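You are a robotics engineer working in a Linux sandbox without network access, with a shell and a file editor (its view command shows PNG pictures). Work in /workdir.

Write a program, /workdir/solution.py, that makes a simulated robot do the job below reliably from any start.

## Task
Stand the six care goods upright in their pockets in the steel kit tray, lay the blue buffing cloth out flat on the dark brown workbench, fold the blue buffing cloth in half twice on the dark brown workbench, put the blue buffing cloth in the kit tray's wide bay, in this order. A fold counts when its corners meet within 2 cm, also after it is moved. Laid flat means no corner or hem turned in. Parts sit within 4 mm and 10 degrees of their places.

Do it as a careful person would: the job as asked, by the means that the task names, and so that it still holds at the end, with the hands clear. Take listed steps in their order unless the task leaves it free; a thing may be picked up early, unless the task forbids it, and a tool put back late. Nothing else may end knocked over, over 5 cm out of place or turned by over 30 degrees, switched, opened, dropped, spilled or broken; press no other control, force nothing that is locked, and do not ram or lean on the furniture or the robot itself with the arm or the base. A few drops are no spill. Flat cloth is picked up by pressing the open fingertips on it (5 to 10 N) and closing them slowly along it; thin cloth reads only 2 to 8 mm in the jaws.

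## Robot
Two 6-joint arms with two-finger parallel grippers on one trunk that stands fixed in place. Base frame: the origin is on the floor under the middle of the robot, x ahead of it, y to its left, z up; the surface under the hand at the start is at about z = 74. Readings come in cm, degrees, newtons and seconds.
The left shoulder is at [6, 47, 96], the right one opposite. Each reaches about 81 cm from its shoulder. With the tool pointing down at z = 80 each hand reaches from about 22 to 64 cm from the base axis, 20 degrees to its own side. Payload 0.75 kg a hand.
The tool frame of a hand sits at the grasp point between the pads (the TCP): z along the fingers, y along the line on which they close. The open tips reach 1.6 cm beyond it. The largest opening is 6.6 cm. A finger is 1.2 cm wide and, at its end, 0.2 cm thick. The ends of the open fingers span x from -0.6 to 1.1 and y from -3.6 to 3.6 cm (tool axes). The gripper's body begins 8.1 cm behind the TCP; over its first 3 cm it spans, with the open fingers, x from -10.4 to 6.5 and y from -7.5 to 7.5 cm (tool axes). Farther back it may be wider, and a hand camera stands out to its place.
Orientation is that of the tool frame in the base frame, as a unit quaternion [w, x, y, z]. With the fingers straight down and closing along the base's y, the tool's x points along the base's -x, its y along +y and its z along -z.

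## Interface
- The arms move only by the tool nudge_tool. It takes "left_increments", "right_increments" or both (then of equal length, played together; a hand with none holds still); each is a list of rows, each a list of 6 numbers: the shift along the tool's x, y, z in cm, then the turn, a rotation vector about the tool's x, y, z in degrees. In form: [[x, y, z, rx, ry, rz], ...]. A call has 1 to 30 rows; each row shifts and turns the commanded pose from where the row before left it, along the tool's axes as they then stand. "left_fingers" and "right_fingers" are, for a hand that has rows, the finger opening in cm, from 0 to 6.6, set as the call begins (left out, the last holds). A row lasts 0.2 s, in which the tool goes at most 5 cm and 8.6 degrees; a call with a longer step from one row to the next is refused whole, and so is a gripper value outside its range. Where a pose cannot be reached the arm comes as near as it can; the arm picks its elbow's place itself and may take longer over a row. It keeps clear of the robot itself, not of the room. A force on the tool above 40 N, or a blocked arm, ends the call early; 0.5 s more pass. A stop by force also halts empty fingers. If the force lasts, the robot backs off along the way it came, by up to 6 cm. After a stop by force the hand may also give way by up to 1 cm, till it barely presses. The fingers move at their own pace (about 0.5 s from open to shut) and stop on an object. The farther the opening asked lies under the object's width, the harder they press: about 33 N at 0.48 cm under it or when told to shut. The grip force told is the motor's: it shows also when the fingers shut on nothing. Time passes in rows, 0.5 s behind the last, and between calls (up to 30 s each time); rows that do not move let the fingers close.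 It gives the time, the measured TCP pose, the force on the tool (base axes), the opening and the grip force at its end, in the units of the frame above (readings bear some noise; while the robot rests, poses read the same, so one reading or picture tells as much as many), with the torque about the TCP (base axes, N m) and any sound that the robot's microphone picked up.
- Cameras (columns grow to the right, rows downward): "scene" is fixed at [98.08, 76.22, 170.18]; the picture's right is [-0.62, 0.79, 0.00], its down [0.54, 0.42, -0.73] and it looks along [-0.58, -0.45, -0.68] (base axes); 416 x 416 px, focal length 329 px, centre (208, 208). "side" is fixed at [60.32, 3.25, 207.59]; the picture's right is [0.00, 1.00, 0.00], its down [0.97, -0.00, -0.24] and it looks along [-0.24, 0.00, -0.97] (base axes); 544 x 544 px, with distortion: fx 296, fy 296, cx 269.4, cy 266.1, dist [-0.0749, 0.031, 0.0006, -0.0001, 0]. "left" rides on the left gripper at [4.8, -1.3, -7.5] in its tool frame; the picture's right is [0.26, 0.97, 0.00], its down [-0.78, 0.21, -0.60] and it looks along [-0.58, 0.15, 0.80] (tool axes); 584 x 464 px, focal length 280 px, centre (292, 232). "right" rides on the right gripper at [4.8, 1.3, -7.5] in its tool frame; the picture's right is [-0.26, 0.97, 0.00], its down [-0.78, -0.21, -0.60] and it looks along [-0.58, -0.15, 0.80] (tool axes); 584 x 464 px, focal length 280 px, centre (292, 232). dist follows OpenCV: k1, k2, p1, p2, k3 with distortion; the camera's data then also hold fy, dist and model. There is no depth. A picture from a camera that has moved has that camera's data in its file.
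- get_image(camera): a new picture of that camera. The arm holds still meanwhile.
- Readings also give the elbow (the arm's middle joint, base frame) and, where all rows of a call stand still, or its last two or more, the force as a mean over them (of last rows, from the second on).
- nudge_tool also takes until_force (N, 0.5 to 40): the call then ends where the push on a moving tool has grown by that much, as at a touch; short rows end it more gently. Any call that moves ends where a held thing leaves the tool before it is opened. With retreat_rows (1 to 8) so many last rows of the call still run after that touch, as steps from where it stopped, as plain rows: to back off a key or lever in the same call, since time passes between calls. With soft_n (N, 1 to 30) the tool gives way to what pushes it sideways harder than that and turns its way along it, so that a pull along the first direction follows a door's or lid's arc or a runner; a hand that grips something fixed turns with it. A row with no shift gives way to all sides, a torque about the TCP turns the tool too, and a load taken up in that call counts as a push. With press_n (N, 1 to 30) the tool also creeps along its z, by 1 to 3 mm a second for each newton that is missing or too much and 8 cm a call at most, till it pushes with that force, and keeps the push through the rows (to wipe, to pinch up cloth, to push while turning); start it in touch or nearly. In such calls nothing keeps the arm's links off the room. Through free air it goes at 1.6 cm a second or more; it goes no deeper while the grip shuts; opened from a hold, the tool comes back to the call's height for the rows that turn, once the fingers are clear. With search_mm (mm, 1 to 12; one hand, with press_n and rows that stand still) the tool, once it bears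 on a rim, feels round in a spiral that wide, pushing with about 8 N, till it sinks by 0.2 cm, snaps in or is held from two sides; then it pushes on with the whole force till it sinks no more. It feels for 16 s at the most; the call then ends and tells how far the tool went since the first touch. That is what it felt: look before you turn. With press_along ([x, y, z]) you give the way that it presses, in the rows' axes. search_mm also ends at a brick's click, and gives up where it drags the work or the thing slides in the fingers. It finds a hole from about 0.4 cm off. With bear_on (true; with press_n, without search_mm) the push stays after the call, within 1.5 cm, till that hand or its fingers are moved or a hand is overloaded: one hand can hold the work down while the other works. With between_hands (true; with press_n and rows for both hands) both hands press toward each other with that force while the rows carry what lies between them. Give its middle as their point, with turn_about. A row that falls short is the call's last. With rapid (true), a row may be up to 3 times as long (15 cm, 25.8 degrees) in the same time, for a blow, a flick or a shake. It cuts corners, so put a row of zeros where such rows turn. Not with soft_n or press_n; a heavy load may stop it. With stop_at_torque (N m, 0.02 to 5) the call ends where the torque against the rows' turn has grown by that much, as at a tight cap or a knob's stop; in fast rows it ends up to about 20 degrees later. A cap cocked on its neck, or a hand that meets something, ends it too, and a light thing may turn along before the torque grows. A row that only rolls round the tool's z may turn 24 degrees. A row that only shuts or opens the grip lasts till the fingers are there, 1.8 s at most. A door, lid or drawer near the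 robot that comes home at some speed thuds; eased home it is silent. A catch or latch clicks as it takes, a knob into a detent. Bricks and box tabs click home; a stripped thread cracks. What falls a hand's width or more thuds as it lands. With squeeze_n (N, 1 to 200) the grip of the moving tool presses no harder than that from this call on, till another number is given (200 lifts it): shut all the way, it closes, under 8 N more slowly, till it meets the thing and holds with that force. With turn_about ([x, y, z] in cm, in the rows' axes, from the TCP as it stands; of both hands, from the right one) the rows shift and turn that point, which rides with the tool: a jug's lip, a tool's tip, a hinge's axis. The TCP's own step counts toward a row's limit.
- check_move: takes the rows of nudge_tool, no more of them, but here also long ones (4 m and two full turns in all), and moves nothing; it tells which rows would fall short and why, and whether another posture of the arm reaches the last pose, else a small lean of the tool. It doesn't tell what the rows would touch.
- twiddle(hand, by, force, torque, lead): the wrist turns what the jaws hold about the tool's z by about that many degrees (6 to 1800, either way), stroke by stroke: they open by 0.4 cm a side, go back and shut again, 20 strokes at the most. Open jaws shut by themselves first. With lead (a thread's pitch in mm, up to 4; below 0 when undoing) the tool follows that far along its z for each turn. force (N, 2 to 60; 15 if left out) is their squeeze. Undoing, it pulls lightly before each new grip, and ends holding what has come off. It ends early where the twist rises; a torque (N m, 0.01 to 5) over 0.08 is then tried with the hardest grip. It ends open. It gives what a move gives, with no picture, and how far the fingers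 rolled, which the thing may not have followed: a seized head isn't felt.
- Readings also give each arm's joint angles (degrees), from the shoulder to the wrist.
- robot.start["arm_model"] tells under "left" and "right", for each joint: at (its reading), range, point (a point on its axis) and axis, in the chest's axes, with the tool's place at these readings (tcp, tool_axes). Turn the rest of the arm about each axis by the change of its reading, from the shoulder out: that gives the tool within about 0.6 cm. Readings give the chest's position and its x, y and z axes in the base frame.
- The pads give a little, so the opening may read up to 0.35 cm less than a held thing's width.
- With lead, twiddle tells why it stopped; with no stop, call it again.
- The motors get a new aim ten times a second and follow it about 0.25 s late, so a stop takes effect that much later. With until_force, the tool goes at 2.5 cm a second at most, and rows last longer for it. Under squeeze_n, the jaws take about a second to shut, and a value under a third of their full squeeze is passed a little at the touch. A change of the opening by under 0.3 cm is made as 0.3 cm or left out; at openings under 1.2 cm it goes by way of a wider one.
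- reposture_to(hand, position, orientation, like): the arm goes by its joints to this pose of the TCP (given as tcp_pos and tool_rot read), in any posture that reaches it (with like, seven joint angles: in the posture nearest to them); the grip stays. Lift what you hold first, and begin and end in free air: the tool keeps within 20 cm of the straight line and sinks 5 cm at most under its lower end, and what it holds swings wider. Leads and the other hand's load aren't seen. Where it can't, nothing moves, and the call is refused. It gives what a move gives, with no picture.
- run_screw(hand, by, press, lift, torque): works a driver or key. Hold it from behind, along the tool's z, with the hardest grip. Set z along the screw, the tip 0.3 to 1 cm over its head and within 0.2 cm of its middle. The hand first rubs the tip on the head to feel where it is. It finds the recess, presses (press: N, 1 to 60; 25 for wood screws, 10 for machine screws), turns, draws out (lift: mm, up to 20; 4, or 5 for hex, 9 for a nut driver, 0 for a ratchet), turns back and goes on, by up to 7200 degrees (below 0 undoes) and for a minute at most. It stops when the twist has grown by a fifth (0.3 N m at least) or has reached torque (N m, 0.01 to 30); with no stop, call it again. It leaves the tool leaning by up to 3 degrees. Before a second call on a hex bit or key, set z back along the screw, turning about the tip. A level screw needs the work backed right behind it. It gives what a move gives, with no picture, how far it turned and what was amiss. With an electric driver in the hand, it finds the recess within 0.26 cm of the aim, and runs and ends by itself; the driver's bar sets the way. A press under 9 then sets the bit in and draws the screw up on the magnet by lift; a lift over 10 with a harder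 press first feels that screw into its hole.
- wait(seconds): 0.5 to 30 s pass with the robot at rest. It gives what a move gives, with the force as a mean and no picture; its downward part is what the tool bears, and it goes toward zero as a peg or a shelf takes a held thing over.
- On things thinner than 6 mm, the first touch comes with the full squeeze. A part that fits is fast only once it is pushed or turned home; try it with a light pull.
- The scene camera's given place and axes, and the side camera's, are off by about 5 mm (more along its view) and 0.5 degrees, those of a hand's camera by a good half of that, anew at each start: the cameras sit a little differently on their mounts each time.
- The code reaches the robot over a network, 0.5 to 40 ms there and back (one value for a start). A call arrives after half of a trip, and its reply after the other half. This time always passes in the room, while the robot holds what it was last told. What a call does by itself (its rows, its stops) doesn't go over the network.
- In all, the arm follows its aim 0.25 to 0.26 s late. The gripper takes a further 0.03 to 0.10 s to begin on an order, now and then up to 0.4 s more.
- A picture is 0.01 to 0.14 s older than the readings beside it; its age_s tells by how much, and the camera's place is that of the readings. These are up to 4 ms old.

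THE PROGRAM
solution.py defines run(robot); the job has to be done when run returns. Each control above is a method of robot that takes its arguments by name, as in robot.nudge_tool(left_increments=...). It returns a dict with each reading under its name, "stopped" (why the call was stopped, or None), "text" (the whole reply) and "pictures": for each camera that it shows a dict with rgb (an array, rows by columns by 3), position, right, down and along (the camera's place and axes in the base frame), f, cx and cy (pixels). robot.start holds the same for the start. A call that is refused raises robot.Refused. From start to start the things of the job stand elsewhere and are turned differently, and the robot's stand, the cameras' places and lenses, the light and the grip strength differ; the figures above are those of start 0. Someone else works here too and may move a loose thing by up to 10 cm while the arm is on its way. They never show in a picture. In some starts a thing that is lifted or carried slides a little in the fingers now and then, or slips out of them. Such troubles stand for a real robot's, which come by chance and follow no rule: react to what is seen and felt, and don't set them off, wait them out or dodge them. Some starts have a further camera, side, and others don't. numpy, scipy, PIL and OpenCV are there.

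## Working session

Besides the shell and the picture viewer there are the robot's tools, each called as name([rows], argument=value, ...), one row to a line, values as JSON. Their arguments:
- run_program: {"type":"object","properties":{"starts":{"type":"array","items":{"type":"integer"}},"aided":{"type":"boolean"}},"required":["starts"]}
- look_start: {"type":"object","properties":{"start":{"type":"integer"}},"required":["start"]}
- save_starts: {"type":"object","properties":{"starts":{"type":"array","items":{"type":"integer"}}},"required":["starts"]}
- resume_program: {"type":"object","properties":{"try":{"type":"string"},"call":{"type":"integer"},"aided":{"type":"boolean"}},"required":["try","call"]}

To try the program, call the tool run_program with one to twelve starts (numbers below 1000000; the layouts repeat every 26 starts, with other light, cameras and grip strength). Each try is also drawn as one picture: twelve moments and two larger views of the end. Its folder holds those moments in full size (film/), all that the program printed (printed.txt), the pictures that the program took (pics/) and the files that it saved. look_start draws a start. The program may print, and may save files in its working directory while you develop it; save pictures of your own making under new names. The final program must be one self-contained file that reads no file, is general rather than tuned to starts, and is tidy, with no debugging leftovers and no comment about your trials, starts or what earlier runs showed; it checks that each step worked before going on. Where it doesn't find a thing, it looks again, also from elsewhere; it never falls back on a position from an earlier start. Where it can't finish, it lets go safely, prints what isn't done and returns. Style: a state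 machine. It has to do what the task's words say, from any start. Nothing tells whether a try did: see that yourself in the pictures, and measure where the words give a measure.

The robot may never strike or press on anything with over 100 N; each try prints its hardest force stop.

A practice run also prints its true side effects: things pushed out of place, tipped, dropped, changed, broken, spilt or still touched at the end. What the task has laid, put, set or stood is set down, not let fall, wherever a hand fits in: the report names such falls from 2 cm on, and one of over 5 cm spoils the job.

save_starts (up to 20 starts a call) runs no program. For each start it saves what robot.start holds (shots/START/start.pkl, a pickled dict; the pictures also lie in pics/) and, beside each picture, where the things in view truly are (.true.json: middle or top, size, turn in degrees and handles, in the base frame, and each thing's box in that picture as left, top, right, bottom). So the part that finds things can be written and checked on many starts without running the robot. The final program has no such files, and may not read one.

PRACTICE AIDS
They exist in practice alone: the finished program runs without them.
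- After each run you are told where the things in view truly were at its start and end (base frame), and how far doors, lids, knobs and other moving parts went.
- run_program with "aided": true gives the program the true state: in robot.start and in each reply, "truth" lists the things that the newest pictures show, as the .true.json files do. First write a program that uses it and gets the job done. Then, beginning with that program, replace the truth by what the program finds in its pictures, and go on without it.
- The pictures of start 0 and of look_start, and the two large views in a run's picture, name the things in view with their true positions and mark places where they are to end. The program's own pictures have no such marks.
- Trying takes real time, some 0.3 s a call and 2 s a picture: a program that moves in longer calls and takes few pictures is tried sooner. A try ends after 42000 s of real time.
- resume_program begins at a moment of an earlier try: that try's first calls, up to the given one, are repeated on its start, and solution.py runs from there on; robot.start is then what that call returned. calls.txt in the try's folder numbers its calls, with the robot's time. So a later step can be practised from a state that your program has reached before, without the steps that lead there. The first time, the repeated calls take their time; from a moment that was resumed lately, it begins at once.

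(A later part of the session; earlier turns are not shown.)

```bash
cd /workdir && ls && wc -l src/*.py && cat opts.txt && cat variants.txt | head && cat mk.sh && cat exp/q3.py
```

```text
allsim.sh
an.py
bak
bay.py
ck
cl.sh
dry.py
ed.py
exp
fit1.pkl
fit1.py
fit2.pkl
fit2.py
fit3.py
fit4.py
lay.py
look.sh
mk.sh
mkstate.py
mont.py
multi.sh
o.sh
off.py
ofl.py
opts.txt
pdiag.py
pics
plan_test.py
runs
sc.py
sc2.py
sh.py
shots
show.sh
sidecrop.py
sim.py
sm.sh
solution.py
src
st.py
start0
t.py
t1.py
t2.py
t3.py
tsheet.py
two.py
v
variants.txt
wv.py
z.py
zm.py
   182 src/a_base.py
   192 src/b_cam.py
   370 src/c_arm.py
   289 src/d_tray.py
    36 src/dev.py
    86 src/dev2.py
   134 src/dev3.py
   224 src/e_goods.py
   351 src/f_plan.py
   157 src/g_sheet.py
   361 src/h_hold.py
   295 src/i_lay.py
   384 src/j_job.py
   268 src/k_cloth.py
  3329 total
goods=0,gate=0,once=1,real=900
wing=1.8,ROLL=60.,GAPE=6.0,sk=25,depth=2.9
wing=1.8,ROLL=50.,GAPE=4.2,sk=25,depth=2.9#!/bin/bash
cat "$@" > solution.py; python3 -c "import ast;ast.parse(open('solution.py').read())"
def corner_lay(world,grip,size,way,roll):
    along=way*world.tray.R[:,1]; spin=wrap(heading(along)-heading(grip.inward)); side,back=about_z(spin)@grip.side,about_z(spin)@grip.way
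    corner=world.tray.apply((BAY,0,FLOOR))-(size[1]/2-V.get('short',0.0))*along+(size[0]/2-V.get('inn',1.6))*side
    end=corner-grip.inset*side+grip.DEPTH*back; L=norm(size)-grip.DEPTH-1.5; r0=V.get('r0',25)
    at=lambda s,h,r:grip.pose(end+s*back+h*UP,r,spin); high=grip.hem+31*UP+8*grip.way
    path=V.get('path',((23,1.5),(21,-0.8),(17,-4),(12.5,-7.8),(7.5,-12),(3.4,-16)))
    first=end+path[0][0]*back
    carrying=[grip.pose(grip.hem+6*UP+4*grip.way,45),grip.pose(grip.hem+15*UP+7*grip.way,35),grip.pose(high,r0)]
    carrying+=[grip.pose(high+f*flat(first-high),r0,f*spin) for f in np.linspace(0,1,7)[1:]]
    laying=[at(s,L+h,r0) for s,h in path]+[at(0.6,2.8,roll),at(0,1.4,roll)]
    return carrying,laying,[at(-1.5,3.0,roll),at(-2.6,5.5,roll*0.8),at(-2.6,12,roll*0.3)],side

def lab(self):
    body,sheet,world,hands,arm=self.body,self.sheet,self.world,self.hands,self.left
    self.job.locate_tray()
    frame,size=sheet.rectangle()
    far,left=np.sign(frame.R[:,0]@self.open_side),np.sign(frame.R[:,1]@self.open_end)
    corner,inward,side=sheet.corner(far,left)[0],-left*frame.R[:,1],far*frame.R[:,0]
    FaceGrip.DEPTH,FaceGrip.ON,FaceGrip.LIFT=V.get('depth',2.6),0.0,V.get('lift',1.1); plan=None
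    def final(g):
        sk=V.get('sk',30); f=FaceGrip(world,arm,arm,g.corner,inward,side,V.get('wing',2.4)-g.DEPTH*np.tan(np.radians(sk)),g.facing,sk*np.sign(np.cross(side,inward)[2])); f.DEPTH=g.DEPTH/np.cos(np.radians(sk)); return f
    for grip,joints in face_grips(world,self.arms,corner,inward,side,V.get('inset',6.0),(0,)):
        f=final(grip)
        for roll,way in itertools.product((30,22,14),V.get('ways',(1,-1))):
            *parts,sd=corner_lay(world,f,size,way,roll)
            if sd@world.tray.R[:,0]*V.get('foam',-1)<0 and passage(world,joints,[[f.shut()]]+[[p] for part in parts for p in part],0.1,1.4): plan=way,roll; break
        if plan: break
    P('PLAN',plan,grip.facing,grip.stroke.arm.side,dict(WHY))
    if not plan: return None
    hands.shut_on=lambda g:None
    grip=hands.take_by_faces(sheet,grip); del hands.shut_on; CLOTH('in',grip); f=final(grip); h=grip.tip_of(arm.tool_at(arm.goal))[1]
    pin=Pinch(world,self.right,grip.corner+V.get('pin',13.5)*inward-7.5*side,heading(inward)); P('  pin',pin.lean,arms_apart({arm:arm.goal,self.right:pin.joints}))
    body.travel(self.right,self.right.joints_for(pin.tool.shifted(7*UP),pin.joints),79,OPEN); hands.press(pin,OPEN,4)
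    body.move(arm,[f.lower_tip(f.DEPTH,h+V.get('up',0.0))],0.6,free=False); CLOTH('in slid',grip); P('  tip',f.tip_of(arm.tool))
    hands.shut_on(f); body.move(self.right,[pin.tool.shifted(3*UP),pin.tool.shifted(10*UP+4*inward)],2.0,free=False); body.park(self.right)
    carrying,laying,withdrawing,_=corner_lay(world,f,size,*plan)
    body.move(arm,carrying[:3],2.5,free=False); body.picture('scene'); CLOTH('hang')
    body.move(arm,carrying[3:],2.5,free=False); body.wait(1.0); body.picture('scene'); P('  opening',arm.opening)
    body.move(arm,laying[:3],2.0,free=False); body.picture('scene')
    body.move(arm,laying[3:],2.0,free=False); body.picture('scene'); CLOTH('down')
    body.follow({arm:arm.line([laying[-1].shifted(0.4*UP)],1.0,2)},2.4,free=False); hands.taken_at.clear()
    body.move(arm,withdrawing,1.5,free=False)
    return self.check_bay
lab.__name__='stow'; ClothJob.stow=lab
```

```bash
cd /workdir && cat src/h_hold.py
```

```text
# ---------------------------------------------------------------- holding the cloth

FINGERTIP = vec(0.35, 0, TIP)
JOINT_SOFTNESS = vec(0.16, 0.16, 0.19, 0.5, 0.5, 0.5)
LEANS = np.arange(0.0, 72.0)
SPREAD, SWEEP = 4.0, 1.5


def tips_at(point, R):
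    return Pose(point - R @ FINGERTIP, R)


def lean_needed(arm, point, R, axis, reach):
    """The least turn of the tool about `axis` through its tips that brings the wrist within `reach`."""
    back = R @ (arm.model.wrist - FINGERTIP)
    along, angles = axis * (axis @ back), np.radians(LEANS)[:, None]
    wrists = point + along + (back - along) * np.cos(angles) + np.cross(axis, back) * np.sin(angles)
    wrists = arm.base_fault(arm.errors).local(wrists)
    bent = arm.model.posture(wrists)[:, 1] - arm.errors[1] < arm.model.limits[1, 1] - 2.5
    easy = bent & (np.linalg.norm(wrists - arm.shoulder, axis=1) < reach)
    return LEANS[easy.argmax() if easy.any() else -1]


def reaching(arm, point, R):
    """The tool with its tips at the point and axes R, leaning away from its shoulder as far as it has to."""
    axis = np.cross(unit(flat(point - arm.shoulder)), UP)
    return tips_at(point, turn(lean_needed(arm, point, R, axis, 57.0) * axis) @ R)


@functools.lru_cache(maxsize=None)
def gripper_tree():
    return spatial.cKDTree(gripper_cloud(SPREAD))


def arms_apart(joints):
    """The gap between the arms at the given joint angles."""
    if len(joints) < 2:
        return np.inf
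    tools = [arm.tool_at(q) for arm, q in joints.items()]
    limbs = [np.linspace(tool.apply(arm.model.wrist), arm.model.chain(q + arm.errors[:6])[1][2], 7)
             for tool, (arm, q) in zip(tools, joints.items())]
    hands = gripper_tree().query(tools[0].local(tools[1].apply(gripper_cloud(SPREAD))))[0].min()
    forearms = [gripper_tree().query(tool.local(limb))[0].min() - 5.5 for tool, limb in zip(tools, limbs[::-1])]
    return min(hands, *forearms, spatial.distance.cdist(*limbs).min() - 11)


def passage(world, joints, stages, room=0.3, opening=3.0):
    """The arms' joints after they have gone from `joints` through stages of poses, or None if they cannot."""
    joints = dict(joints)
    for stage in stages:
        for arm, pose in zip(joints, stage):
            path = arm.line([pose], 3.0, seed=joints[arm])
            if path is None or any(q[4] < 10 or abs(q[5]) > 172 for q in path):
                WHY['joints ' + arm.side] += 1
                return None
            if world.gaps(pose.apply(gripper_cloud(opening)))[1:].min() < room:
                WHY['room %s %s' % (arm.side, 'walls foam plate bin rags t t t t t t t'.split()[world.gaps(pose.apply(gripper_cloud(opening)))[1:].argmin()])] += 1
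                return None
            joints[arm] = path[-1]
        if arms_apart(joints) < 1.5:
            WHY['apart'] += 1
            return None
    return joints


class Pinch:
    """How a hand sets its open fingertips on the cloth round a point, with its camera facing `yaw`.

    It leans about the line of its fingertips as far as reach and room ask; `joints` is None where no lean will do."""

    def __init__(self, world, arm, point, yaw, eye_distance=18.0):
        self.world, self.arm, self.point, self.yaw, self.eye_distance = world, arm, on_bench(point), yaw, eye_distance
        self.level, ahead = pointing_down(yaw), direction(yaw)
        axis = np.cross(ahead * np.sign(ahead @ (self.point - arm.shoulder)), UP)
        least, self.joints = lean_needed(arm, self.point, self.level, axis, 57.5), None
        for self.lean in [lean for lean in (least, least + 10, least + 20, least + 30) if lean <= 48] + [-12, -24] * int(least == 0):
            R = turn(self.lean * axis) @ self.level
            edge = vec(0.5 * np.clip(-R[2, 0] / 0.15, -1, 1), 0, 0)
            self.tool = Pose(self.point + 0.2 * UP - R @ (FINGERTIP + edge), R)
            self.gap = min(world.gaps(self.tool.apply(gripper_cloud(SPREAD)))[1:].min(), self.tool.apply(GRIPPER[-8:])[:, 2].min() - BENCH - 0.8)
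            self.joints = arm.joints_for(self.tool, np.zeros(6)) if self.gap > 0.8 else None
            if self.joints is not None:
                break

    def shifted(self, shift):
        return Pinch(self.world, self.arm, self.point + shift, self.yaw, self.eye_distance)

    def sideways(self, way):
        """The direction in which the fingers close, as far as it goes that way."""
        closing = self.level[:, 1]
        return closing * np.clip(1.5 * closing @ unit(way), -1, 1)

    def pressing(self, force):
        """Joints at which the fingertips bear down with about that force."""
        return self.joints - 0.46 * force * JOINT_SOFTNESS * self.arm.model.jacobian(self.joints)[1][2]

    def lookout_joints(self):
        """Joints above the pinch at which the camera looks at its place, or None."""
        tool = Pose(self.point - self.tool.R @ self.arm.mount.apply(self.eye_distance * unit((0, -0.4, 1))), self.tool.R)
        for height in (8, 11, 14):
            tool = tool.shifted(over(BENCH + height, tool.apply(FINGERTIP)[2]) * UP)
            if self.world.gaps(tool.apply(gripper_cloud(OPEN))).min() > 1.0:
                return self.arm.joints_for(tool, self.joints)
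        return None

    def cost(self):
        """How awkward the pinch is; infinite where the hand does not reach or fit, with some reach to spare."""
        if self.joints is None or abs(self.joints[5]) > 165 or self.joints[4] < 12 or self.lookout_joints is None \
                or self.shifted(1.8 * unit(flat(self.point - self.arm.shoulder))).joints is None:
            return np.inf
        return (self.lean / 25) ** 2 + 0.6 * over(2.5, self.gap) + over(abs(self.joints[5]), 90) / 60


class Carry:
    """One or two hands that carry the cloth together, to stations: their middle's x, y and z, their turn and their span.

    A single hand leads the cloth away from a point `behind` it."""

    def __init__(self, pinches, behind=None):
        self.pinches, self.arms = pinches, [pinch.arm for pinch in pinches]
        self.behind = behind
        self.middle = np.mean([pinch.point for pinch in pinches], axis=0)
        self.line = pinches[0].point - (pinches[-1].point if behind is None else behind)
        self.station = vec(*self.middle[:2], BENCH + 2.2, 0, norm(pinches[0].point - pinches[-1].point))

    def tips(self, station):
        return [station[:3] + about_z(station[3]) @ unit(pinch.point - self.middle) * station[4] / 2 for pinch in self.pinches]

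    def stages(self, stations, step=4.0):
        """The tools' poses on the way through the stations."""
        fine = [self.station]
        for end in stations:
            change = np.abs(end - fine[-1])
            fine += list(np.linspace(fine[-1], end, int(max(norm(change[:3]), change[3] / 3, change[4] / 2) / step) + 2)[1:])
        return [[reaching(pinch.arm, tip, about_z(station[3]) @ pinch.level) for pinch, tip in zip(self.pinches, self.tips(station))]
                for station in fine[1:]]

    def passable(self, world, stations):
        return passage(world, {pinch.arm: pinch.joints for pinch in self.pinches}, self.stages(stations, 6.0)) is not None


class FaceGrip:
    """How a hand takes all the layers of a folded cloth at an open corner, `inset` from its `side`.

    A stroke raises the end into an arch. The hand then lies over, slides its lower finger in under the arch and shuts."""

    ROLL, GAPE, DEPTH, ARCH, ON, LIFT = 50.0, 4.2, 2.4, 3.3, 1.0, 2.4

    def __init__(self, world, arm, stroker, corner, inward, side, inset, facing, askew):
        self.world, self.arm, self.corner, self.inward, self.side, self.inset = world, arm, corner, inward, side, inset
        self.facing, self.askew = facing, askew
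        self.hem, self.way = corner - inset * side, about_z(askew) @ inward
        deep = (1.4 + OPEN / 2 * abs(self.way @ side)) / (self.way @ inward)
        self.stroke = Pinch(world, stroker, self.hem + deep * self.way, heading(self.way) + 180 * (stroker is not arm), 20.0)
        self.level = pointing_down(heading(self.way) + facing)
        self.axis = np.cross(self.way, UP)

    def shifted(self, shift):
        return FaceGrip(self.world, self.arm, self.stroke.arm, self.corner + shift, self.inward, self.side, self.inset, self.facing, self.askew)

    def pose(self, point, roll, spin=0.0):
        """The tool with its tips at a point, lying over by `roll` and turned about the vertical by `spin`."""
        return reaching(self.arm, point, about_z(spin) @ turn(roll * self.axis) @ self.level)

    def lower_tip(self, depth, height, shut=False):
        """The tool lying over with its lower fingertip so far inside the hem and above the bench."""
        R = turn((48 if shut else self.ROLL) * self.axis) @ self.level
        tip = self.hem + depth * self.way + height * UP
        return Pose(tip - R @ (FINGERTIP + vec(0, 0 if shut else -np.sign(R[2, 1]) * self.GAPE / 2, 0)), R)

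    def tip_of(self, tool):
        """How far inside the hem and above the bench the open tool's lower fingertip is."""
        tip = tool.apply(FINGERTIP + vec(0, -np.sign(tool.R[2, 1]) * self.GAPE / 2, 0)) - self.hem
        return vec(tip @ self.way, tip[2])

    def lying_over(self):
        turned = reaching(self.arm, self.hem - 3 * self.way + 5 * UP, turn(0.5 * self.ROLL * self.axis) @ self.level)
        return [turned, self.lower_tip(-2.2, 1.5), self.lower_tip(-1.6, 0.5)]

    def sliding_in(self):
        return [self.lower_tip(-1.1, -0.1), self.lower_tip(self.DEPTH, 0.5)]

    def shut(self):
        return self.lower_tip(self.DEPTH + self.ON, self.LIFT, True)

    def joints_when_shut(self):
        """The joints at the end of the grip, or None if the hand does not reach or fit on the way there."""
        if not np.isfinite(self.stroke.cost):
            WHY['stroke ' + self.arm.side] += 1
            return None
        poses = [*self.lying_over(), *self.sliding_in(), self.shut()]
        joints = self.arm.joints_for(poses[0], np.zeros(6))
        return None if joints is None else passage(self.world, {self.arm: joints}, [[pose] for pose in poses], 1.0)


class Hands:
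    """What the hands do with the cloth."""

    def __init__(self, body):
        self.body = body
        self.taken_at = {}

    def look_for(self, sheet, arm, joints, point, radius):
        """Look from these joints. Returns the view and how far from its charted place it shows the cloth round a point."""
        self.body.rise(arm, 82)
        self.body.travel(arm, joints, 86, OPEN)
        view = self.body.look(arm)
        shift = sheet.offset(view, point, radius)
        if shift is None:
            raise Trouble("the cloth does not lie as it was seen")
        return view, shift

    def glance(self, sheet, arm, point):
        """How far from its charted place a hand sees the cloth round a point, from the nearest viewpoint."""
        joints = next(arm.viewpoints(point, (20, 24, 28, 33), 81), None)
        if joints is None:
            raise Trouble("the %s hand cannot see the cloth" % arm.side)
        self.body.park(self.body.other(arm))
        return self.look_for(sheet, arm, joints, point, 6.0)[1]

    def sight(self, sheet, pinch, point, radius, on_line=False):
        """The same from above a pinch, across it by the white line there if the pinch is to be on one."""
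        view, shift = self.look_for(sheet, pinch.arm, pinch.lookout_joints, point, radius)
        return shift + white_line(view, pinch.point + shift, unit(pinch.point - point)) if on_line else shift

    def press(self, pinch, opening, force):
        body, arm = self.body, pinch.arm
        if pinch.joints is None:
            raise Trouble("the %s hand does not reach the cloth" % arm.side)
        body.move(arm, [pinch.tool.shifted(4 * UP), pinch.tool.shifted(1.2 * UP)], 2.5, opening)
        body.settle([arm], 0.22)
        self.slide([pinch], None, force)
        P('  pressed', arm.side, 'lean', pinch.lean, (arm.tool.p - pinch.tool.p).round(1), 'F', arm.force[2])

    def slide(self, pinches, opening, force):
        """Set the fingers' opening while the hands go on to pinches close by, bearing down."""
        paths = {pinch.arm: np.linspace(pinch.arm.goal, pinch.pressing(force), 5)[1:] for pinch in pinches}
        self.body.follow(paths, opening, free=False, squeeze_n=60)

    def pinch(self, pinch, inward):
        """Press the open fingertips on the cloth, draw the outer one to the inner one and lift a little. Returns the pinch then."""
        body, arm = self.body, pinch.arm
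        shut = pinch.shifted(pinch.sideways(inward) * SPREAD / 2)
        shut = pinch if shut.joints is None else shut
        for force in (7, 9):
            self.press(pinch, SPREAD, force)
            self.taken_at[arm] = shut.tool
            with contextlib.suppress(Slip):
                self.slide([shut], 0.0, force)
            with contextlib.suppress(Slip):
                body.move(arm, [shut.tool.shifted(2 * UP)], 1.0, 0.0, free=False)
            P('  pinched', arm.side, arm.opening)
            if self.holding(arm):
                return shut
        raise Trouble("the %s hand does not get hold of the cloth" % arm.side)

    def arch(self, grip):
        """Gather the end into an arch that is high enough to stand by itself."""
        body, arm = self.body, grip.stroke.arm
        self.press(grip.stroke, OPEN, 5.5)
        body.follow({arm: [arm.goal] * 2}, grip.ARCH, free=False, squeeze_n=200)
        body.move(arm, [grip.stroke.tool.shifted(1.3 * UP)], 1.0, grip.ARCH + 0.5, free=False)
        body.move(arm, [grip.stroke.tool.shifted(3.5 * UP)], 1.5, OPEN, free=False)

    def slide_under(self, grip):
        """Feel for the bench with the lower finger, and slide it along the bench in under the arch."""
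        body, arm = self.body, grip.arm
        body.settle([arm], 0.2)
        CLOTH('arch', grip)
        body.move(arm, [grip.lower_tip(-1.4, -0.8)], 0.4, free=False)
        floor = grip.tip_of(arm.tool)[1]
        P('  touch', grip.tip_of(arm.tool), arm.force)
        body.move(arm, [grip.lower_tip(-1.2, floor - 0.25), grip.lower_tip(grip.DEPTH - 1.1, floor - 0.25)], 0.5, free=False)
        P('  slid', grip.tip_of(arm.tool), arm.force)
        lag = np.clip(grip.DEPTH - 1.1 - grip.tip_of(arm.tool)[0], 0, 1.2)
        body.move(arm, [grip.lower_tip(grip.DEPTH - 1.1 + lag, floor - 0.1), grip.lower_tip(grip.DEPTH + lag / 2, floor + 0.6)], 0.5, free=False)
        P('  in', grip.tip_of(arm.tool))

    def shut_on(self, grip):
        body, arm = self.body, grip.arm
        if grip.LIFT > 2:
            body.follow({arm: arm.line([grip.lower_tip(grip.DEPTH + grip.ON, grip.LIFT - 0.3)], 1.0, 3)}, free=False)
        body.follow({arm: arm.line([grip.shut()], 1.0, 3)}, 0.0, free=False)
        self.taken_at[arm] = grip.shut()
        CLOTH('shut %.2f' % arm.opening, grip)

    def take_by_faces(self, sheet, grip):
        """Take a folded cloth's end by its faces, each hand after a look of its own. Returns the grip as it was made."""
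        body, arm, stroker = self.body, grip.arm, grip.stroke.arm
        own = None if stroker is arm else self.glance(sheet, arm, grip.corner)
        body.park(body.other(stroker))
        stroked = grip.shifted(self.sight(sheet, grip.stroke, grip.corner, 6.0))
        self.arch(stroked)
        grip = stroked if own is None else grip.shifted(own)
        if own is not None:
            body.park(stroker)
            body.travel(arm, arm.joints_for(grip.lying_over()[0].shifted(5 * UP), np.zeros(6)), 86)
        body.move(arm, grip.lying_over(), 2.5, grip.GAPE)
        self.slide_under(grip)
        self.shut_on(grip)
        return grip

    def holding(self, arm, least=0.08):
        return arm in self.taken_at and least < arm.opening < 2.0

    def carry(self, carry, stations, step=2.5):
        self.body.move_both(dict(zip(carry.arms, zip(*carry.stages(stations)))), step, free=False)
        carry.station = stations[-1]
        if not all(self.holding(arm) for arm in carry.arms):
            raise Trouble("the cloth has left the fingers")

    def stretch(self, carry, step, most):
        """Part the hands until the cloth between them holds them back; returns their span then."""
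        while True:
            span = norm(np.subtract(*[arm.tool.apply(FINGERTIP) for arm in carry.arms]))
            P('  span %.1f lag %.2f' % (span, carry.station[4] - span))
            if carry.station[4] - span > 0.75 or carry.station[4] + step > most:
                return span
            self.carry(carry, [carry.station + vec(0, 0, 0, 0, step)])

    def iron(self, strokes):
        """Land the fingertips and part them under pressure, so that the pinched pleats lie flat again."""
        fitting = [all(pinch.joints is not None for pinch in stroke) for stroke in strokes]
        P('  iron', fitting)
        self.body.move_both({landed.arm: [reaching(landed.arm, landed.point + 1.2 * UP, landed.level) if not fits
                                          else landed.tool.shifted(0.4 * UP)] for (landed, _), fits in zip(strokes, fitting)}, 1.5, free=False)
        for pinches, opening in zip(zip(*itertools.compress(strokes, fitting)), (None, SPREAD + 0.4)):
            self.slide(pinches, opening, 4)

    def let_go(self, carry, opening):
        """Open the fingers and draw them up and away."""
        self.body.set_fingers(carry.arms, opening)
        self.taken_at.clear()
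        paths = {}
        for arm, tip in zip(carry.arms, carry.tips(carry.station)):
            tool, away = arm.tool_at(arm.goal), unit(flat(arm.shoulder - tip))
            paths[arm] = [tool.shifted(3 * UP + away), tool.shifted(10 * UP + 5 * away)]
        self.body.move_both(paths, 1.5, free=False)

    def put_back(self):
        """Lower what the hands hold to where they took it, let go, and rise."""
        body = self.body
        tools = {arm: tool for arm, tool in self.taken_at.items() if self.holding(arm, 0.02)}
        if tools:
            above = lambda arm: tools[arm].shifted(max(arm.tool.p[2] - tools[arm].p[2], 2) * UP)
            far = [arm for arm in tools if norm(flat(arm.tool.p - tools[arm].p)) > 8]
            if far and len(tools) == 1:
                body.rise(far[0], BENCH + 29)
            for stage in (above, lambda arm: tools[arm].shifted(0.8 * UP)):
                goals = {arm: arm.joints_for(stage(arm), np.zeros(6)) for arm in tools}
                if all(q is not None for q in goals.values()):
                    count = max(len(arm.sweep(q)) for arm, q in goals.items())
                    body.follow({arm: np.linspace(arm.goal, q, 2 * count + 1)[1:] for arm, q in goals.items()}, free=False)
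        body.set_fingers(body.arms, SPREAD, squeeze_n=200)
        self.taken_at.clear()
        for arm in body.arms:
            body.rise(arm)
```

```bash
cd /workdir && cat src/i_lay.py
```

```text
# ---------------------------------------------------------------- where and how to lay the cloth

def slant(arm, points, ahead=None):
    """Roughly the sine of the lean with which a hand reaches points on the bench, leaning outward or along `ahead`."""
    reach = points[..., :2] - arm.shoulder[:2]
    distance = np.linalg.norm(reach, axis=-1)
    along = distance if ahead is None else np.abs((reach * ahead[..., :2]).sum(-1))
    spare = 55.0 ** 2 - distance ** 2 + along ** 2
    return np.maximum(along - np.sqrt(np.abs(spare)) * np.sign(spare), 0) / 21.6


class Berths:
    """The places and headings at which a shape might be laid on the bench, each with its cost.

    In a berth's frame y runs along the shape, to the left, and the hands lay it along x, moving the `way` given by a sign."""

    def __init__(self, world, depth, length, hang, yaw=0.0):
        grid = np.meshgrid(np.arange(28, 62, 1.5), np.arange(-40, 36, 1.5), yaw + np.arange(-36, 37, 6.0), (1, -1), (7.5, 4.0))
        self.x, self.y, self.yaw, self.way, self.drag = (values.ravel() for values in grid)
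        self.world, self.depth, self.hang = world, depth, hang
        self.ahead = np.column_stack([np.cos(np.radians(self.yaw)), np.sin(np.radians(self.yaw))])
        self.left = self.ahead[:, ::-1] * (-1, 1)
        self.end = self.way * (depth / 2 - 1.6)
        self.start = self.end - self.way * (hang + self.drag)
        self.cost = ((self.yaw - yaw) / 40) ** 2 + (7.5 - self.drag) / 3
        across = np.linspace(-length / 2, length / 2, 9)
        room = np.min([on_chart(world.room, self.at(x, y)) for x in np.linspace(-depth / 2, depth / 2, 5) for y in across], 0)
        self.cost += 0.4 * over(3.5, room) ** 2 + 1e3 * (room < 0.8)
        self.keep_clear([self.start - 2 * self.way], across, 2.0)
        for place in world.cramped:
            self.cost += 2 * np.exp(-(np.hypot(self.x - place[0], self.y - place[1]) / 4) ** 2)

    def at(self, x, y):
        return np.column_stack([self.x, self.y]) + self.ahead * np.reshape(x, (-1, 1)) + self.left * np.reshape(y, (-1, 1))

    def keep_clear(self, xs, ys, margin):
        """Charge for points that come near to what stands on the bench."""
        gap = np.min([on_chart(self.world.to_any, self.at(x, y)) for x in xs for y in ys], 0)
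        self.cost += 0.5 * over(margin + 1.5, gap) ** 2 + 1e3 * (gap < margin - 1.5)

    def mind_bin(self, x, y):
        """Charge for a hand at a point whose body may come near to the bin."""
        self.cost += 0.25 * over(12.5, on_chart(self.world.to_bin, self.at(x, y))) ** 2

    def reach(self, arm, x, y, weight, ahead=None):
        """The cost of a hand's coming to a point."""
        points = self.at(x, y)
        sine = slant(arm, points, ahead)
        near = over(25.5, points[:, 0]) + over(26, np.linalg.norm(points - arm.shoulder[:2], axis=1))
        return weight * sine ** 2 + 100 * over(sine, 0.72) + near * min(weight, 4) / 4

    def carried_by(self, arms, span, weight):
        for arm in arms:
            y = arm.sign * span / 2
            self.cost += self.reach(arm, self.start, y, 1.0) + self.reach(arm, self.end, y, weight)
            self.mind_bin(self.end, y)

    def best(self, cost=0.0, count=14):
        """The cheapest berths that differ from each other."""
        cost = self.cost + cost
        for _ in range(count):
            i = cost.argmin()
            if cost[i] > 200:
                return
            frame = Pose(vec(self.x[i], self.y[i], BENCH), about_z(self.yaw[i]))
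            yield Lay(frame, self.way[i], self.start[i], self.end[i], self.hang, cost[i])
            near = np.hypot(self.x - self.x[i], self.y - self.y[i]) + np.abs(self.yaw - self.yaw[i]) / 4 < 2.9
            cost = np.where(near & (self.way == self.way[i]), np.inf, cost)


class Lay(collections.namedtuple("Lay", "frame way start end hang cost")):
    """The hanging cloth is lowered along a slope, so that its lower edge lands first and trails."""

    SHARES = (0.1, 0.25, 0.5, 0.75, 0.9, 1.0)

    def station(self, carry, x, height, span):
        spin = wrap(heading(self.frame.R[:, 1] if len(carry.arms) > 1 else self.way * self.frame.R[:, 0]) - heading(carry.line))
        return vec(*self.frame.apply((x, 0, height)), spin, span)

    def lifting(self, carry, span):
        start = self.station(carry, self.start, self.hang + 3.5, span)
        between = carry.station + (start - carry.station) * vec(0.25, 0.25, 0.7, 0.25, 0.0)
        return [carry.station + vec(0, 0, 4, 0, 0), between, start]

    def lowering(self, carry, span):
        return [self.station(carry, self.start + share * (self.end - self.start), 1.2 + (self.hang - 1.2) * (1 - share ** 1.3), span)
                for share in self.SHARES]

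    def ironing(self, carry, span):
        """For each hand, the pinch with which it lands, sweeping its corner out, and the one at which its parted fingers end."""
        strokes, ahead = [], self.way * self.frame.R[:, 0]
        station = self.lowering(carry, span)[-2]
        for held, tip in zip(carry.pinches, carry.tips(station)):
            outward, onward = (unit(tip - station[:3]), 2.3 * ahead) if len(carry.arms) > 1 else (ahead, 0)
            landed = Pinch(held.world, held.arm, tip - SWEEP * outward + onward, held.yaw + station[3])
            strokes.append((landed, landed.shifted(SWEEP * outward + landed.sideways(outward) * SPREAD / 2 + 2.2 * ahead)))
        return strokes


def pinches_near(world, sheet, arm, place, hem):
    """The best few pinches near a place on the outline that have both fingertips on the cloth, with their costs.

    Fingers that close along the `hem` leave the least of it to turn over."""
    centres = place + box_points(*[np.arange(-8, 8, 0.25)] * 2, (0,))
    distances, found = np.linalg.norm(centres - place, axis=1), {90: [], -90: []}
    for askew in np.arange(-90, 90, 22.5):
        closing = about_z(askew) @ hem
        inside = np.min([on_chart(sheet.depth, centres + side * closing) for side in (-SPREAD / 2 - 0.7, 0, SPREAD / 2 + 0.7)], 0)
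        far = distances + 100 * (inside < 1.1)
        for facing in found:
            pinch = Pinch(world, arm, centres[far.argmin()], heading(closing) + facing)
            found[facing].append((pinch.cost + far.min() / 2 + abs(askew) / 60, pinch))
    cost = lambda entry: entry[0]
    return sorted([entry for own in found.values() for entry in sorted(own, key=cost)[:2] if cost(entry) < 50], key=cost)


def pinch_pairs(options, count=8):
    """The best pairs of pinches, from two lists with costs, at which the arms keep clear of each other."""
    pairs = sorted(itertools.product(*options), key=lambda pair: pair[0][0] + pair[1][0])
    apart = lambda a, b: min(arms_apart({a.arm: first, b.arm: second}) for first, second in
                             ((a.joints, b.joints), (a.lookout_joints, b.joints), (a.joints, b.lookout_joints)))
    return itertools.islice(((a, b) for (_, a), (_, b) in pairs if apart(a, b) > 2.5), count)


def folding_pinches(world, arm, middle, frame):
    """The pinches, with their costs, that a hand can make at the middle of the flat cloth's short hem."""
    pinches = [Pinch(world, arm, middle - 2 * arm.sign * frame.R[:, 1], heading(frame.R[:, 0]) + facing, 25.0) for facing in (-90, 90)]
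    return [(pinch.cost, pinch) for pinch in pinches if np.isfinite(pinch.cost)]


def long_hems(sheet):
    """Pairs of the outline's tips that may end a long hem that lies on top, with how doubtful each is, the likeliest first."""
    found = []
    for a, b in itertools.combinations(sheet.tips(), 2):
        flaws = [tip.flaw + min(min(angle_between(leg, unit(other.place - tip.place)) for leg in tip.legs) / 30, 1)
                 for tip, other in ((a, b), (b, a))]
        shortfall = LENGTH - norm(a.place - b.place)
        doubt = 0.6 * sum(flaws) + min(flaws) + max((shortfall / 4.5) ** 2, -shortfall) + 6 * (1 - sheet.alignment(a.place, b.place))
        found.append((doubt, a.place, b.place))
    return sorted(found, key=lambda entry: entry[0])


def far_ends(sheet):
    """The two points of the outline that are the farthest apart."""
    distances = spatial.distance.cdist(sheet.outline, sheet.outline)
    return [sheet.outline[i] for i in np.unravel_index(distances.argmax(), distances.shape)]


Spreading = collections.namedtuple("Spreading", "ends carry lay least most")


def plan_spreading(world, arms, sheet, ends, is_hem):
    """How to take the cloth at two ends, stretch it and lay it down again, or None.

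    Held by a diagonal, its other two corners then show. Held by a long hem it lies flat, if it keeps the same face up."""
    left, right = arms
    berths = Berths(world, WIDTH, LENGTH, 26.0) if is_hem else Berths(world, 23.5, 47.0, 22.0)
    berths.carried_by(arms, 31.5 if is_hem else 39.0, 3.0)
    if is_hem:
        berths.cost += sum(berths.reach(arm, 0, arm.sign * 17.4, 6.0, berths.left) for arm in arms)
        berths.mind_bin(0, -17.4)
    else:
        berths.cost += np.min([berths.reach(arm, -berths.way * 9.5, arm.sign * 5, 4.0) for arm in arms], 0)
    foldable = lambda lay: not is_hem or all(folding_pinches(world, arm, lay.frame.apply((0, arm.sign * y, 0)), lay.frame)
                                             for arm in arms for y in (LENGTH / 2 - 1, LENGTH / 2 + 1))
    for ends in sorted((ends, ends[::-1]), key=lambda pair: sum(norm(end - arm.shoulder) ** 2 for end, arm in zip(pair, arms))):
        hem = unit(ends[0] - ends[1])
        leading = np.sign((ends[0] - sheet.outline.mean(0)) @ np.cross(hem, UP))
        for pinches in pinch_pairs([pinches_near(world, sheet, arm, end, hem) for arm, end in zip(arms, ends)]):
            carry = Carry(pinches)
            least, most = (carry.station[4] - 5.0, LENGTH - 5.5) if is_hem else (max(carry.station[4] - 5.0, 24.0), 43.0)
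            lays = berths.best(1e3 * (berths.way != leading), 40) if is_hem else berths.best(7.0 * (berths.way < 0), 16)
            for lay in itertools.islice(filter(foldable, lays), 12):
                if all(pinch.joints is not None for stroke in lay.ironing(carry, most - 3) for pinch in stroke if is_hem) \
                        and all(carry.passable(world, lay.lifting(carry, least) + lay.lowering(carry, span)) for span in (least, most)):
                    return Spreading(ends, carry, lay, least, most)
    return None


def plan_pulling(world, arms, sheet, places):
    """How one hand can take the cloth near one of the places and draw it out long across the bench, or None."""
    berths = Berths(world, 40.0, 22.0, 35.0, 90.0)
    berths.cost += sum(berths.reach(arm, 19 * arm.sign, 0, 4.0) for arm in arms)
    berths.mind_bin(-19, 0)
    for place in places:
        near = sheet.outline[np.linalg.norm(sheet.outline - place, axis=1) < 10]
        inward = unit(near.mean(0) - place + 0.02 * (sheet.outline.mean(0) - place))
        spin = wrap(berths.yaw + 90 * (1 + berths.way) - heading(inward))
        for arm in sorted(arms, key=lambda arm: norm(place - arm.shoulder)):
            cost = berths.reach(arm, berths.start, 0, 1.0) + berths.reach(arm, berths.end, 0, 6.0, berths.left)
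            for _, pinch in pinches_near(world, sheet, arm, place, inward)[:3]:
                carry = Carry([pinch], pinch.point + 20 * inward)
                for lay in berths.best(cost + np.abs(spin) / 120, 8):
                    if carry.passable(world, high_lifting(carry, lay) + lay.lowering(carry, 0)):
                        return Spreading([place], carry, lay, 0, 0)
    return None


def high_lifting(carry, lay):
    """Stations that lift the cloth straight up before they take it anywhere."""
    start = lay.station(carry, lay.start, lay.hang + 3, 0)
    return [carry.station + vec(0, 0, lay.hang + 6, 0, 0), start + vec(0, 0, 5, 0, 0), start]


def face_grips(world, arms, corner, inward, side, inset, askews=(0, 10, -10)):
    """The face grips at a corner that the first of the arms has reach and room for, each with its joints when it has shut."""
    arm, toward_middle = arms[0], np.sign(np.cross(side, inward)[2])
    for askew, stroker, facing in itertools.product(askews, arms, (90 * arm.sign, -90 * arm.sign)):
        grip = FaceGrip(world, arm, stroker, corner, inward, side, inset, facing, askew * toward_middle)
        joints = grip.joints_when_shut()
        if joints is not None:
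            yield grip, joints


def folding_over(grip, corner):
    """The poses that roll a strip's gripped end over and draw it, low enough for its wings to stand, onto the corner at the other end."""
    along = unit(corner - grip.corner)
    side = unit(grip.side - along * (grip.side @ along))
    half = norm(corner - grip.corner) / 2
    crease, run = corner - grip.inset * side - half * along, half - grip.DEPTH + V.get("over", 0.4)
    stations = ((-0.9, 3.6, 38), (-0.76, 5.2, 5), (-0.46, 5.5, -25), (0, 5.0, -22), (0.44, 4.7, -22), (0.82, 3.7, -22), (0.97, 2.6, -27), (1, 1.2, -40))
    return [grip.pose(crease + share * run * along + height * UP + V.get("across", 0.2) * min(share + 1, 1) * side, roll) for share, height, roll in stations]


def leaving(grip, tool, outward, roll=-40.0, spin=0.0):
    """The poses in which the opened fingers leave a hem that they have laid down."""
    tip = tool.apply(FINGERTIP) + 3.3 * outward
    return [grip.pose(tip + 1.6 * UP, 0.7 * roll, spin), grip.pose(tip + 9 * UP, 0.25 * roll, spin)]


def plan_second_fold(world, arm, corners, side, inset=7.6):
    """The grip and the poses with which the right hand folds a strip from one open corner onto the other, or None."""
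    for grip, joints in face_grips(world, [arm], corners[0], unit(corners[1] - corners[0]), side, inset):
        poses = folding_over(grip, corners[1])
        if abs(grip.askew) <= 10 and passage(world, joints, [[pose] for pose in poses + leaving(grip, poses[-1], grip.inward)]):
            return grip
    return None


def plan_first_fold(world, arms, sheet):
    """How to take the flat cloth by the middles of its short hems and lay it down as a strip, or None."""
    left, right = arms
    frame = sheet.rectangle()[0]
    middles = [(sheet.corner(1, arm.sign)[0] + sheet.corner(-1, arm.sign)[0]) / 2 for arm in arms]
    options = [folding_pinches(world, arm, middle, frame) for arm, middle in zip(arms, middles)]
    berths = Berths(world, WIDTH / 2, LENGTH, 14.5)
    berths.carried_by(arms, LENGTH - 4, 6.0)
    end, hem = LENGTH / 2, -berths.way * WIDTH / 4
    wrist = lambda arm, x, y: np.linalg.norm(berths.at(x, y) - arm.shoulder[:2], axis=1)
    berths.cost += 0.15 * over(wrist(right, 0, end + 8.5), 55.5) ** 2 + 0.15 * over(wrist(right, 0, -end - 17), 53) ** 2
    berths.cost += 0.05 * over(wrist(left, hem * 0.3, end + 13), 52) ** 2 + berths.reach(left, hem * 0.3, end - 1.4, 3.0, berths.left)
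    berths.cost += 1.5 * (berths.way < 0) + 3 * (berths.drag < 7)
    for sign, offset in ((1, 0.3 * hem), (-1, 0 * hem)):
        berths.keep_clear([offset + x for x in (-6.5, 2, 10.4)], (sign * (end + 10), sign * (end + 15.5)), 1.5)
    for pinches in pinch_pairs(options):
        carry = Carry(pinches)
        for lay in berths.best(count=20):
            side = -lay.way * lay.frame.R[:, 0]
            corners = [lay.frame.apply((0, y, 0)) + side * WIDTH / 4 for y in (-end, end)]
            span = carry.station[4]
            if carry.passable(world, lay.lifting(carry, span) + lay.lowering(carry, span)) \
                    and plan_second_fold(world, right, corners, side) \
                    and any(face_grips(world, arms, corners[1], -lay.frame.R[:, 1], side, 3.0, (30,))):
                return middles, carry, lay
    return None


def stowing(world, grip, size, way, roll):
    """The poses that carry the folded cloth from its grip to above the tray's bay, those that lay it in and those that leave it."""
    along = way * world.tray.R[:, 1]
    spin = wrap(heading(along) - heading(grip.inward))
    side, back = about_z(spin) @ grip.side, about_z(spin) @ grip.way
    end = world.tray.apply((BAY, 0, FLOOR)) - (TRAY_HALF[1] - V.get("wall", 3.3)) * along + (size[0] / 2 - grip.inset - 0.8) * side + grip.DEPTH * back
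    drag, least = V.get("drag", 2.5), V.get("least", 12)
    run = V.get("run", 19) * unit(along - V.get("diag", 0.5) * side)
    hang, high, low = norm(size) - 3.5, grip.hem + 29 * UP, end + drag * unit(run)
    carrying = [grip.pose(high - 23 * UP + 2 * grip.way, 45), grip.pose(high - 15 * UP, 30), grip.pose(high, least)]
    carrying += [grip.pose(high + share * flat(low + run - high), least, share * spin) for share in np.linspace(0, 1, 7)[1:]]
    laying = [grip.pose(low + run + (hang + 3) * UP, least, spin)]
    laying += [grip.pose(low + (1 - share) * run + (2.0 + hang * (1 - share ** 1.2)) * UP, least + (roll - least) * share, spin) for share in Lay.SHARES]
    laying += [grip.pose(end + 1.3 * UP, roll, spin)]
    return carrying, laying, leaving(grip, laying[-1], -back, roll, spin)


def plan_stowing_cloth(world, arms, corner, inward, side, size, inset):
    """The grip with which the left hand takes the folded cloth, the way that it lies in the bay and the hand's roll there, or None."""
    for grip, joints in face_grips(world, arms, corner, inward, side, inset, (V.get("askew", 30),)):
        for roll, way in itertools.product((38, 31, 24, 16), (1, -1)):
            carrying, laying, withdrawing = stowing(world, grip, size, way, roll)
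            if -laying[-1].R[2, 2] < np.cos(np.radians(roll - 6)) and way * laying[-1].R[:, 2] @ world.tray.R[:, 1] > 0 \
                    and passage(world, joints, [[pose] for pose in carrying + laying + withdrawing], 0.15, 1.4):
                return grip, way, roll
    return None
```

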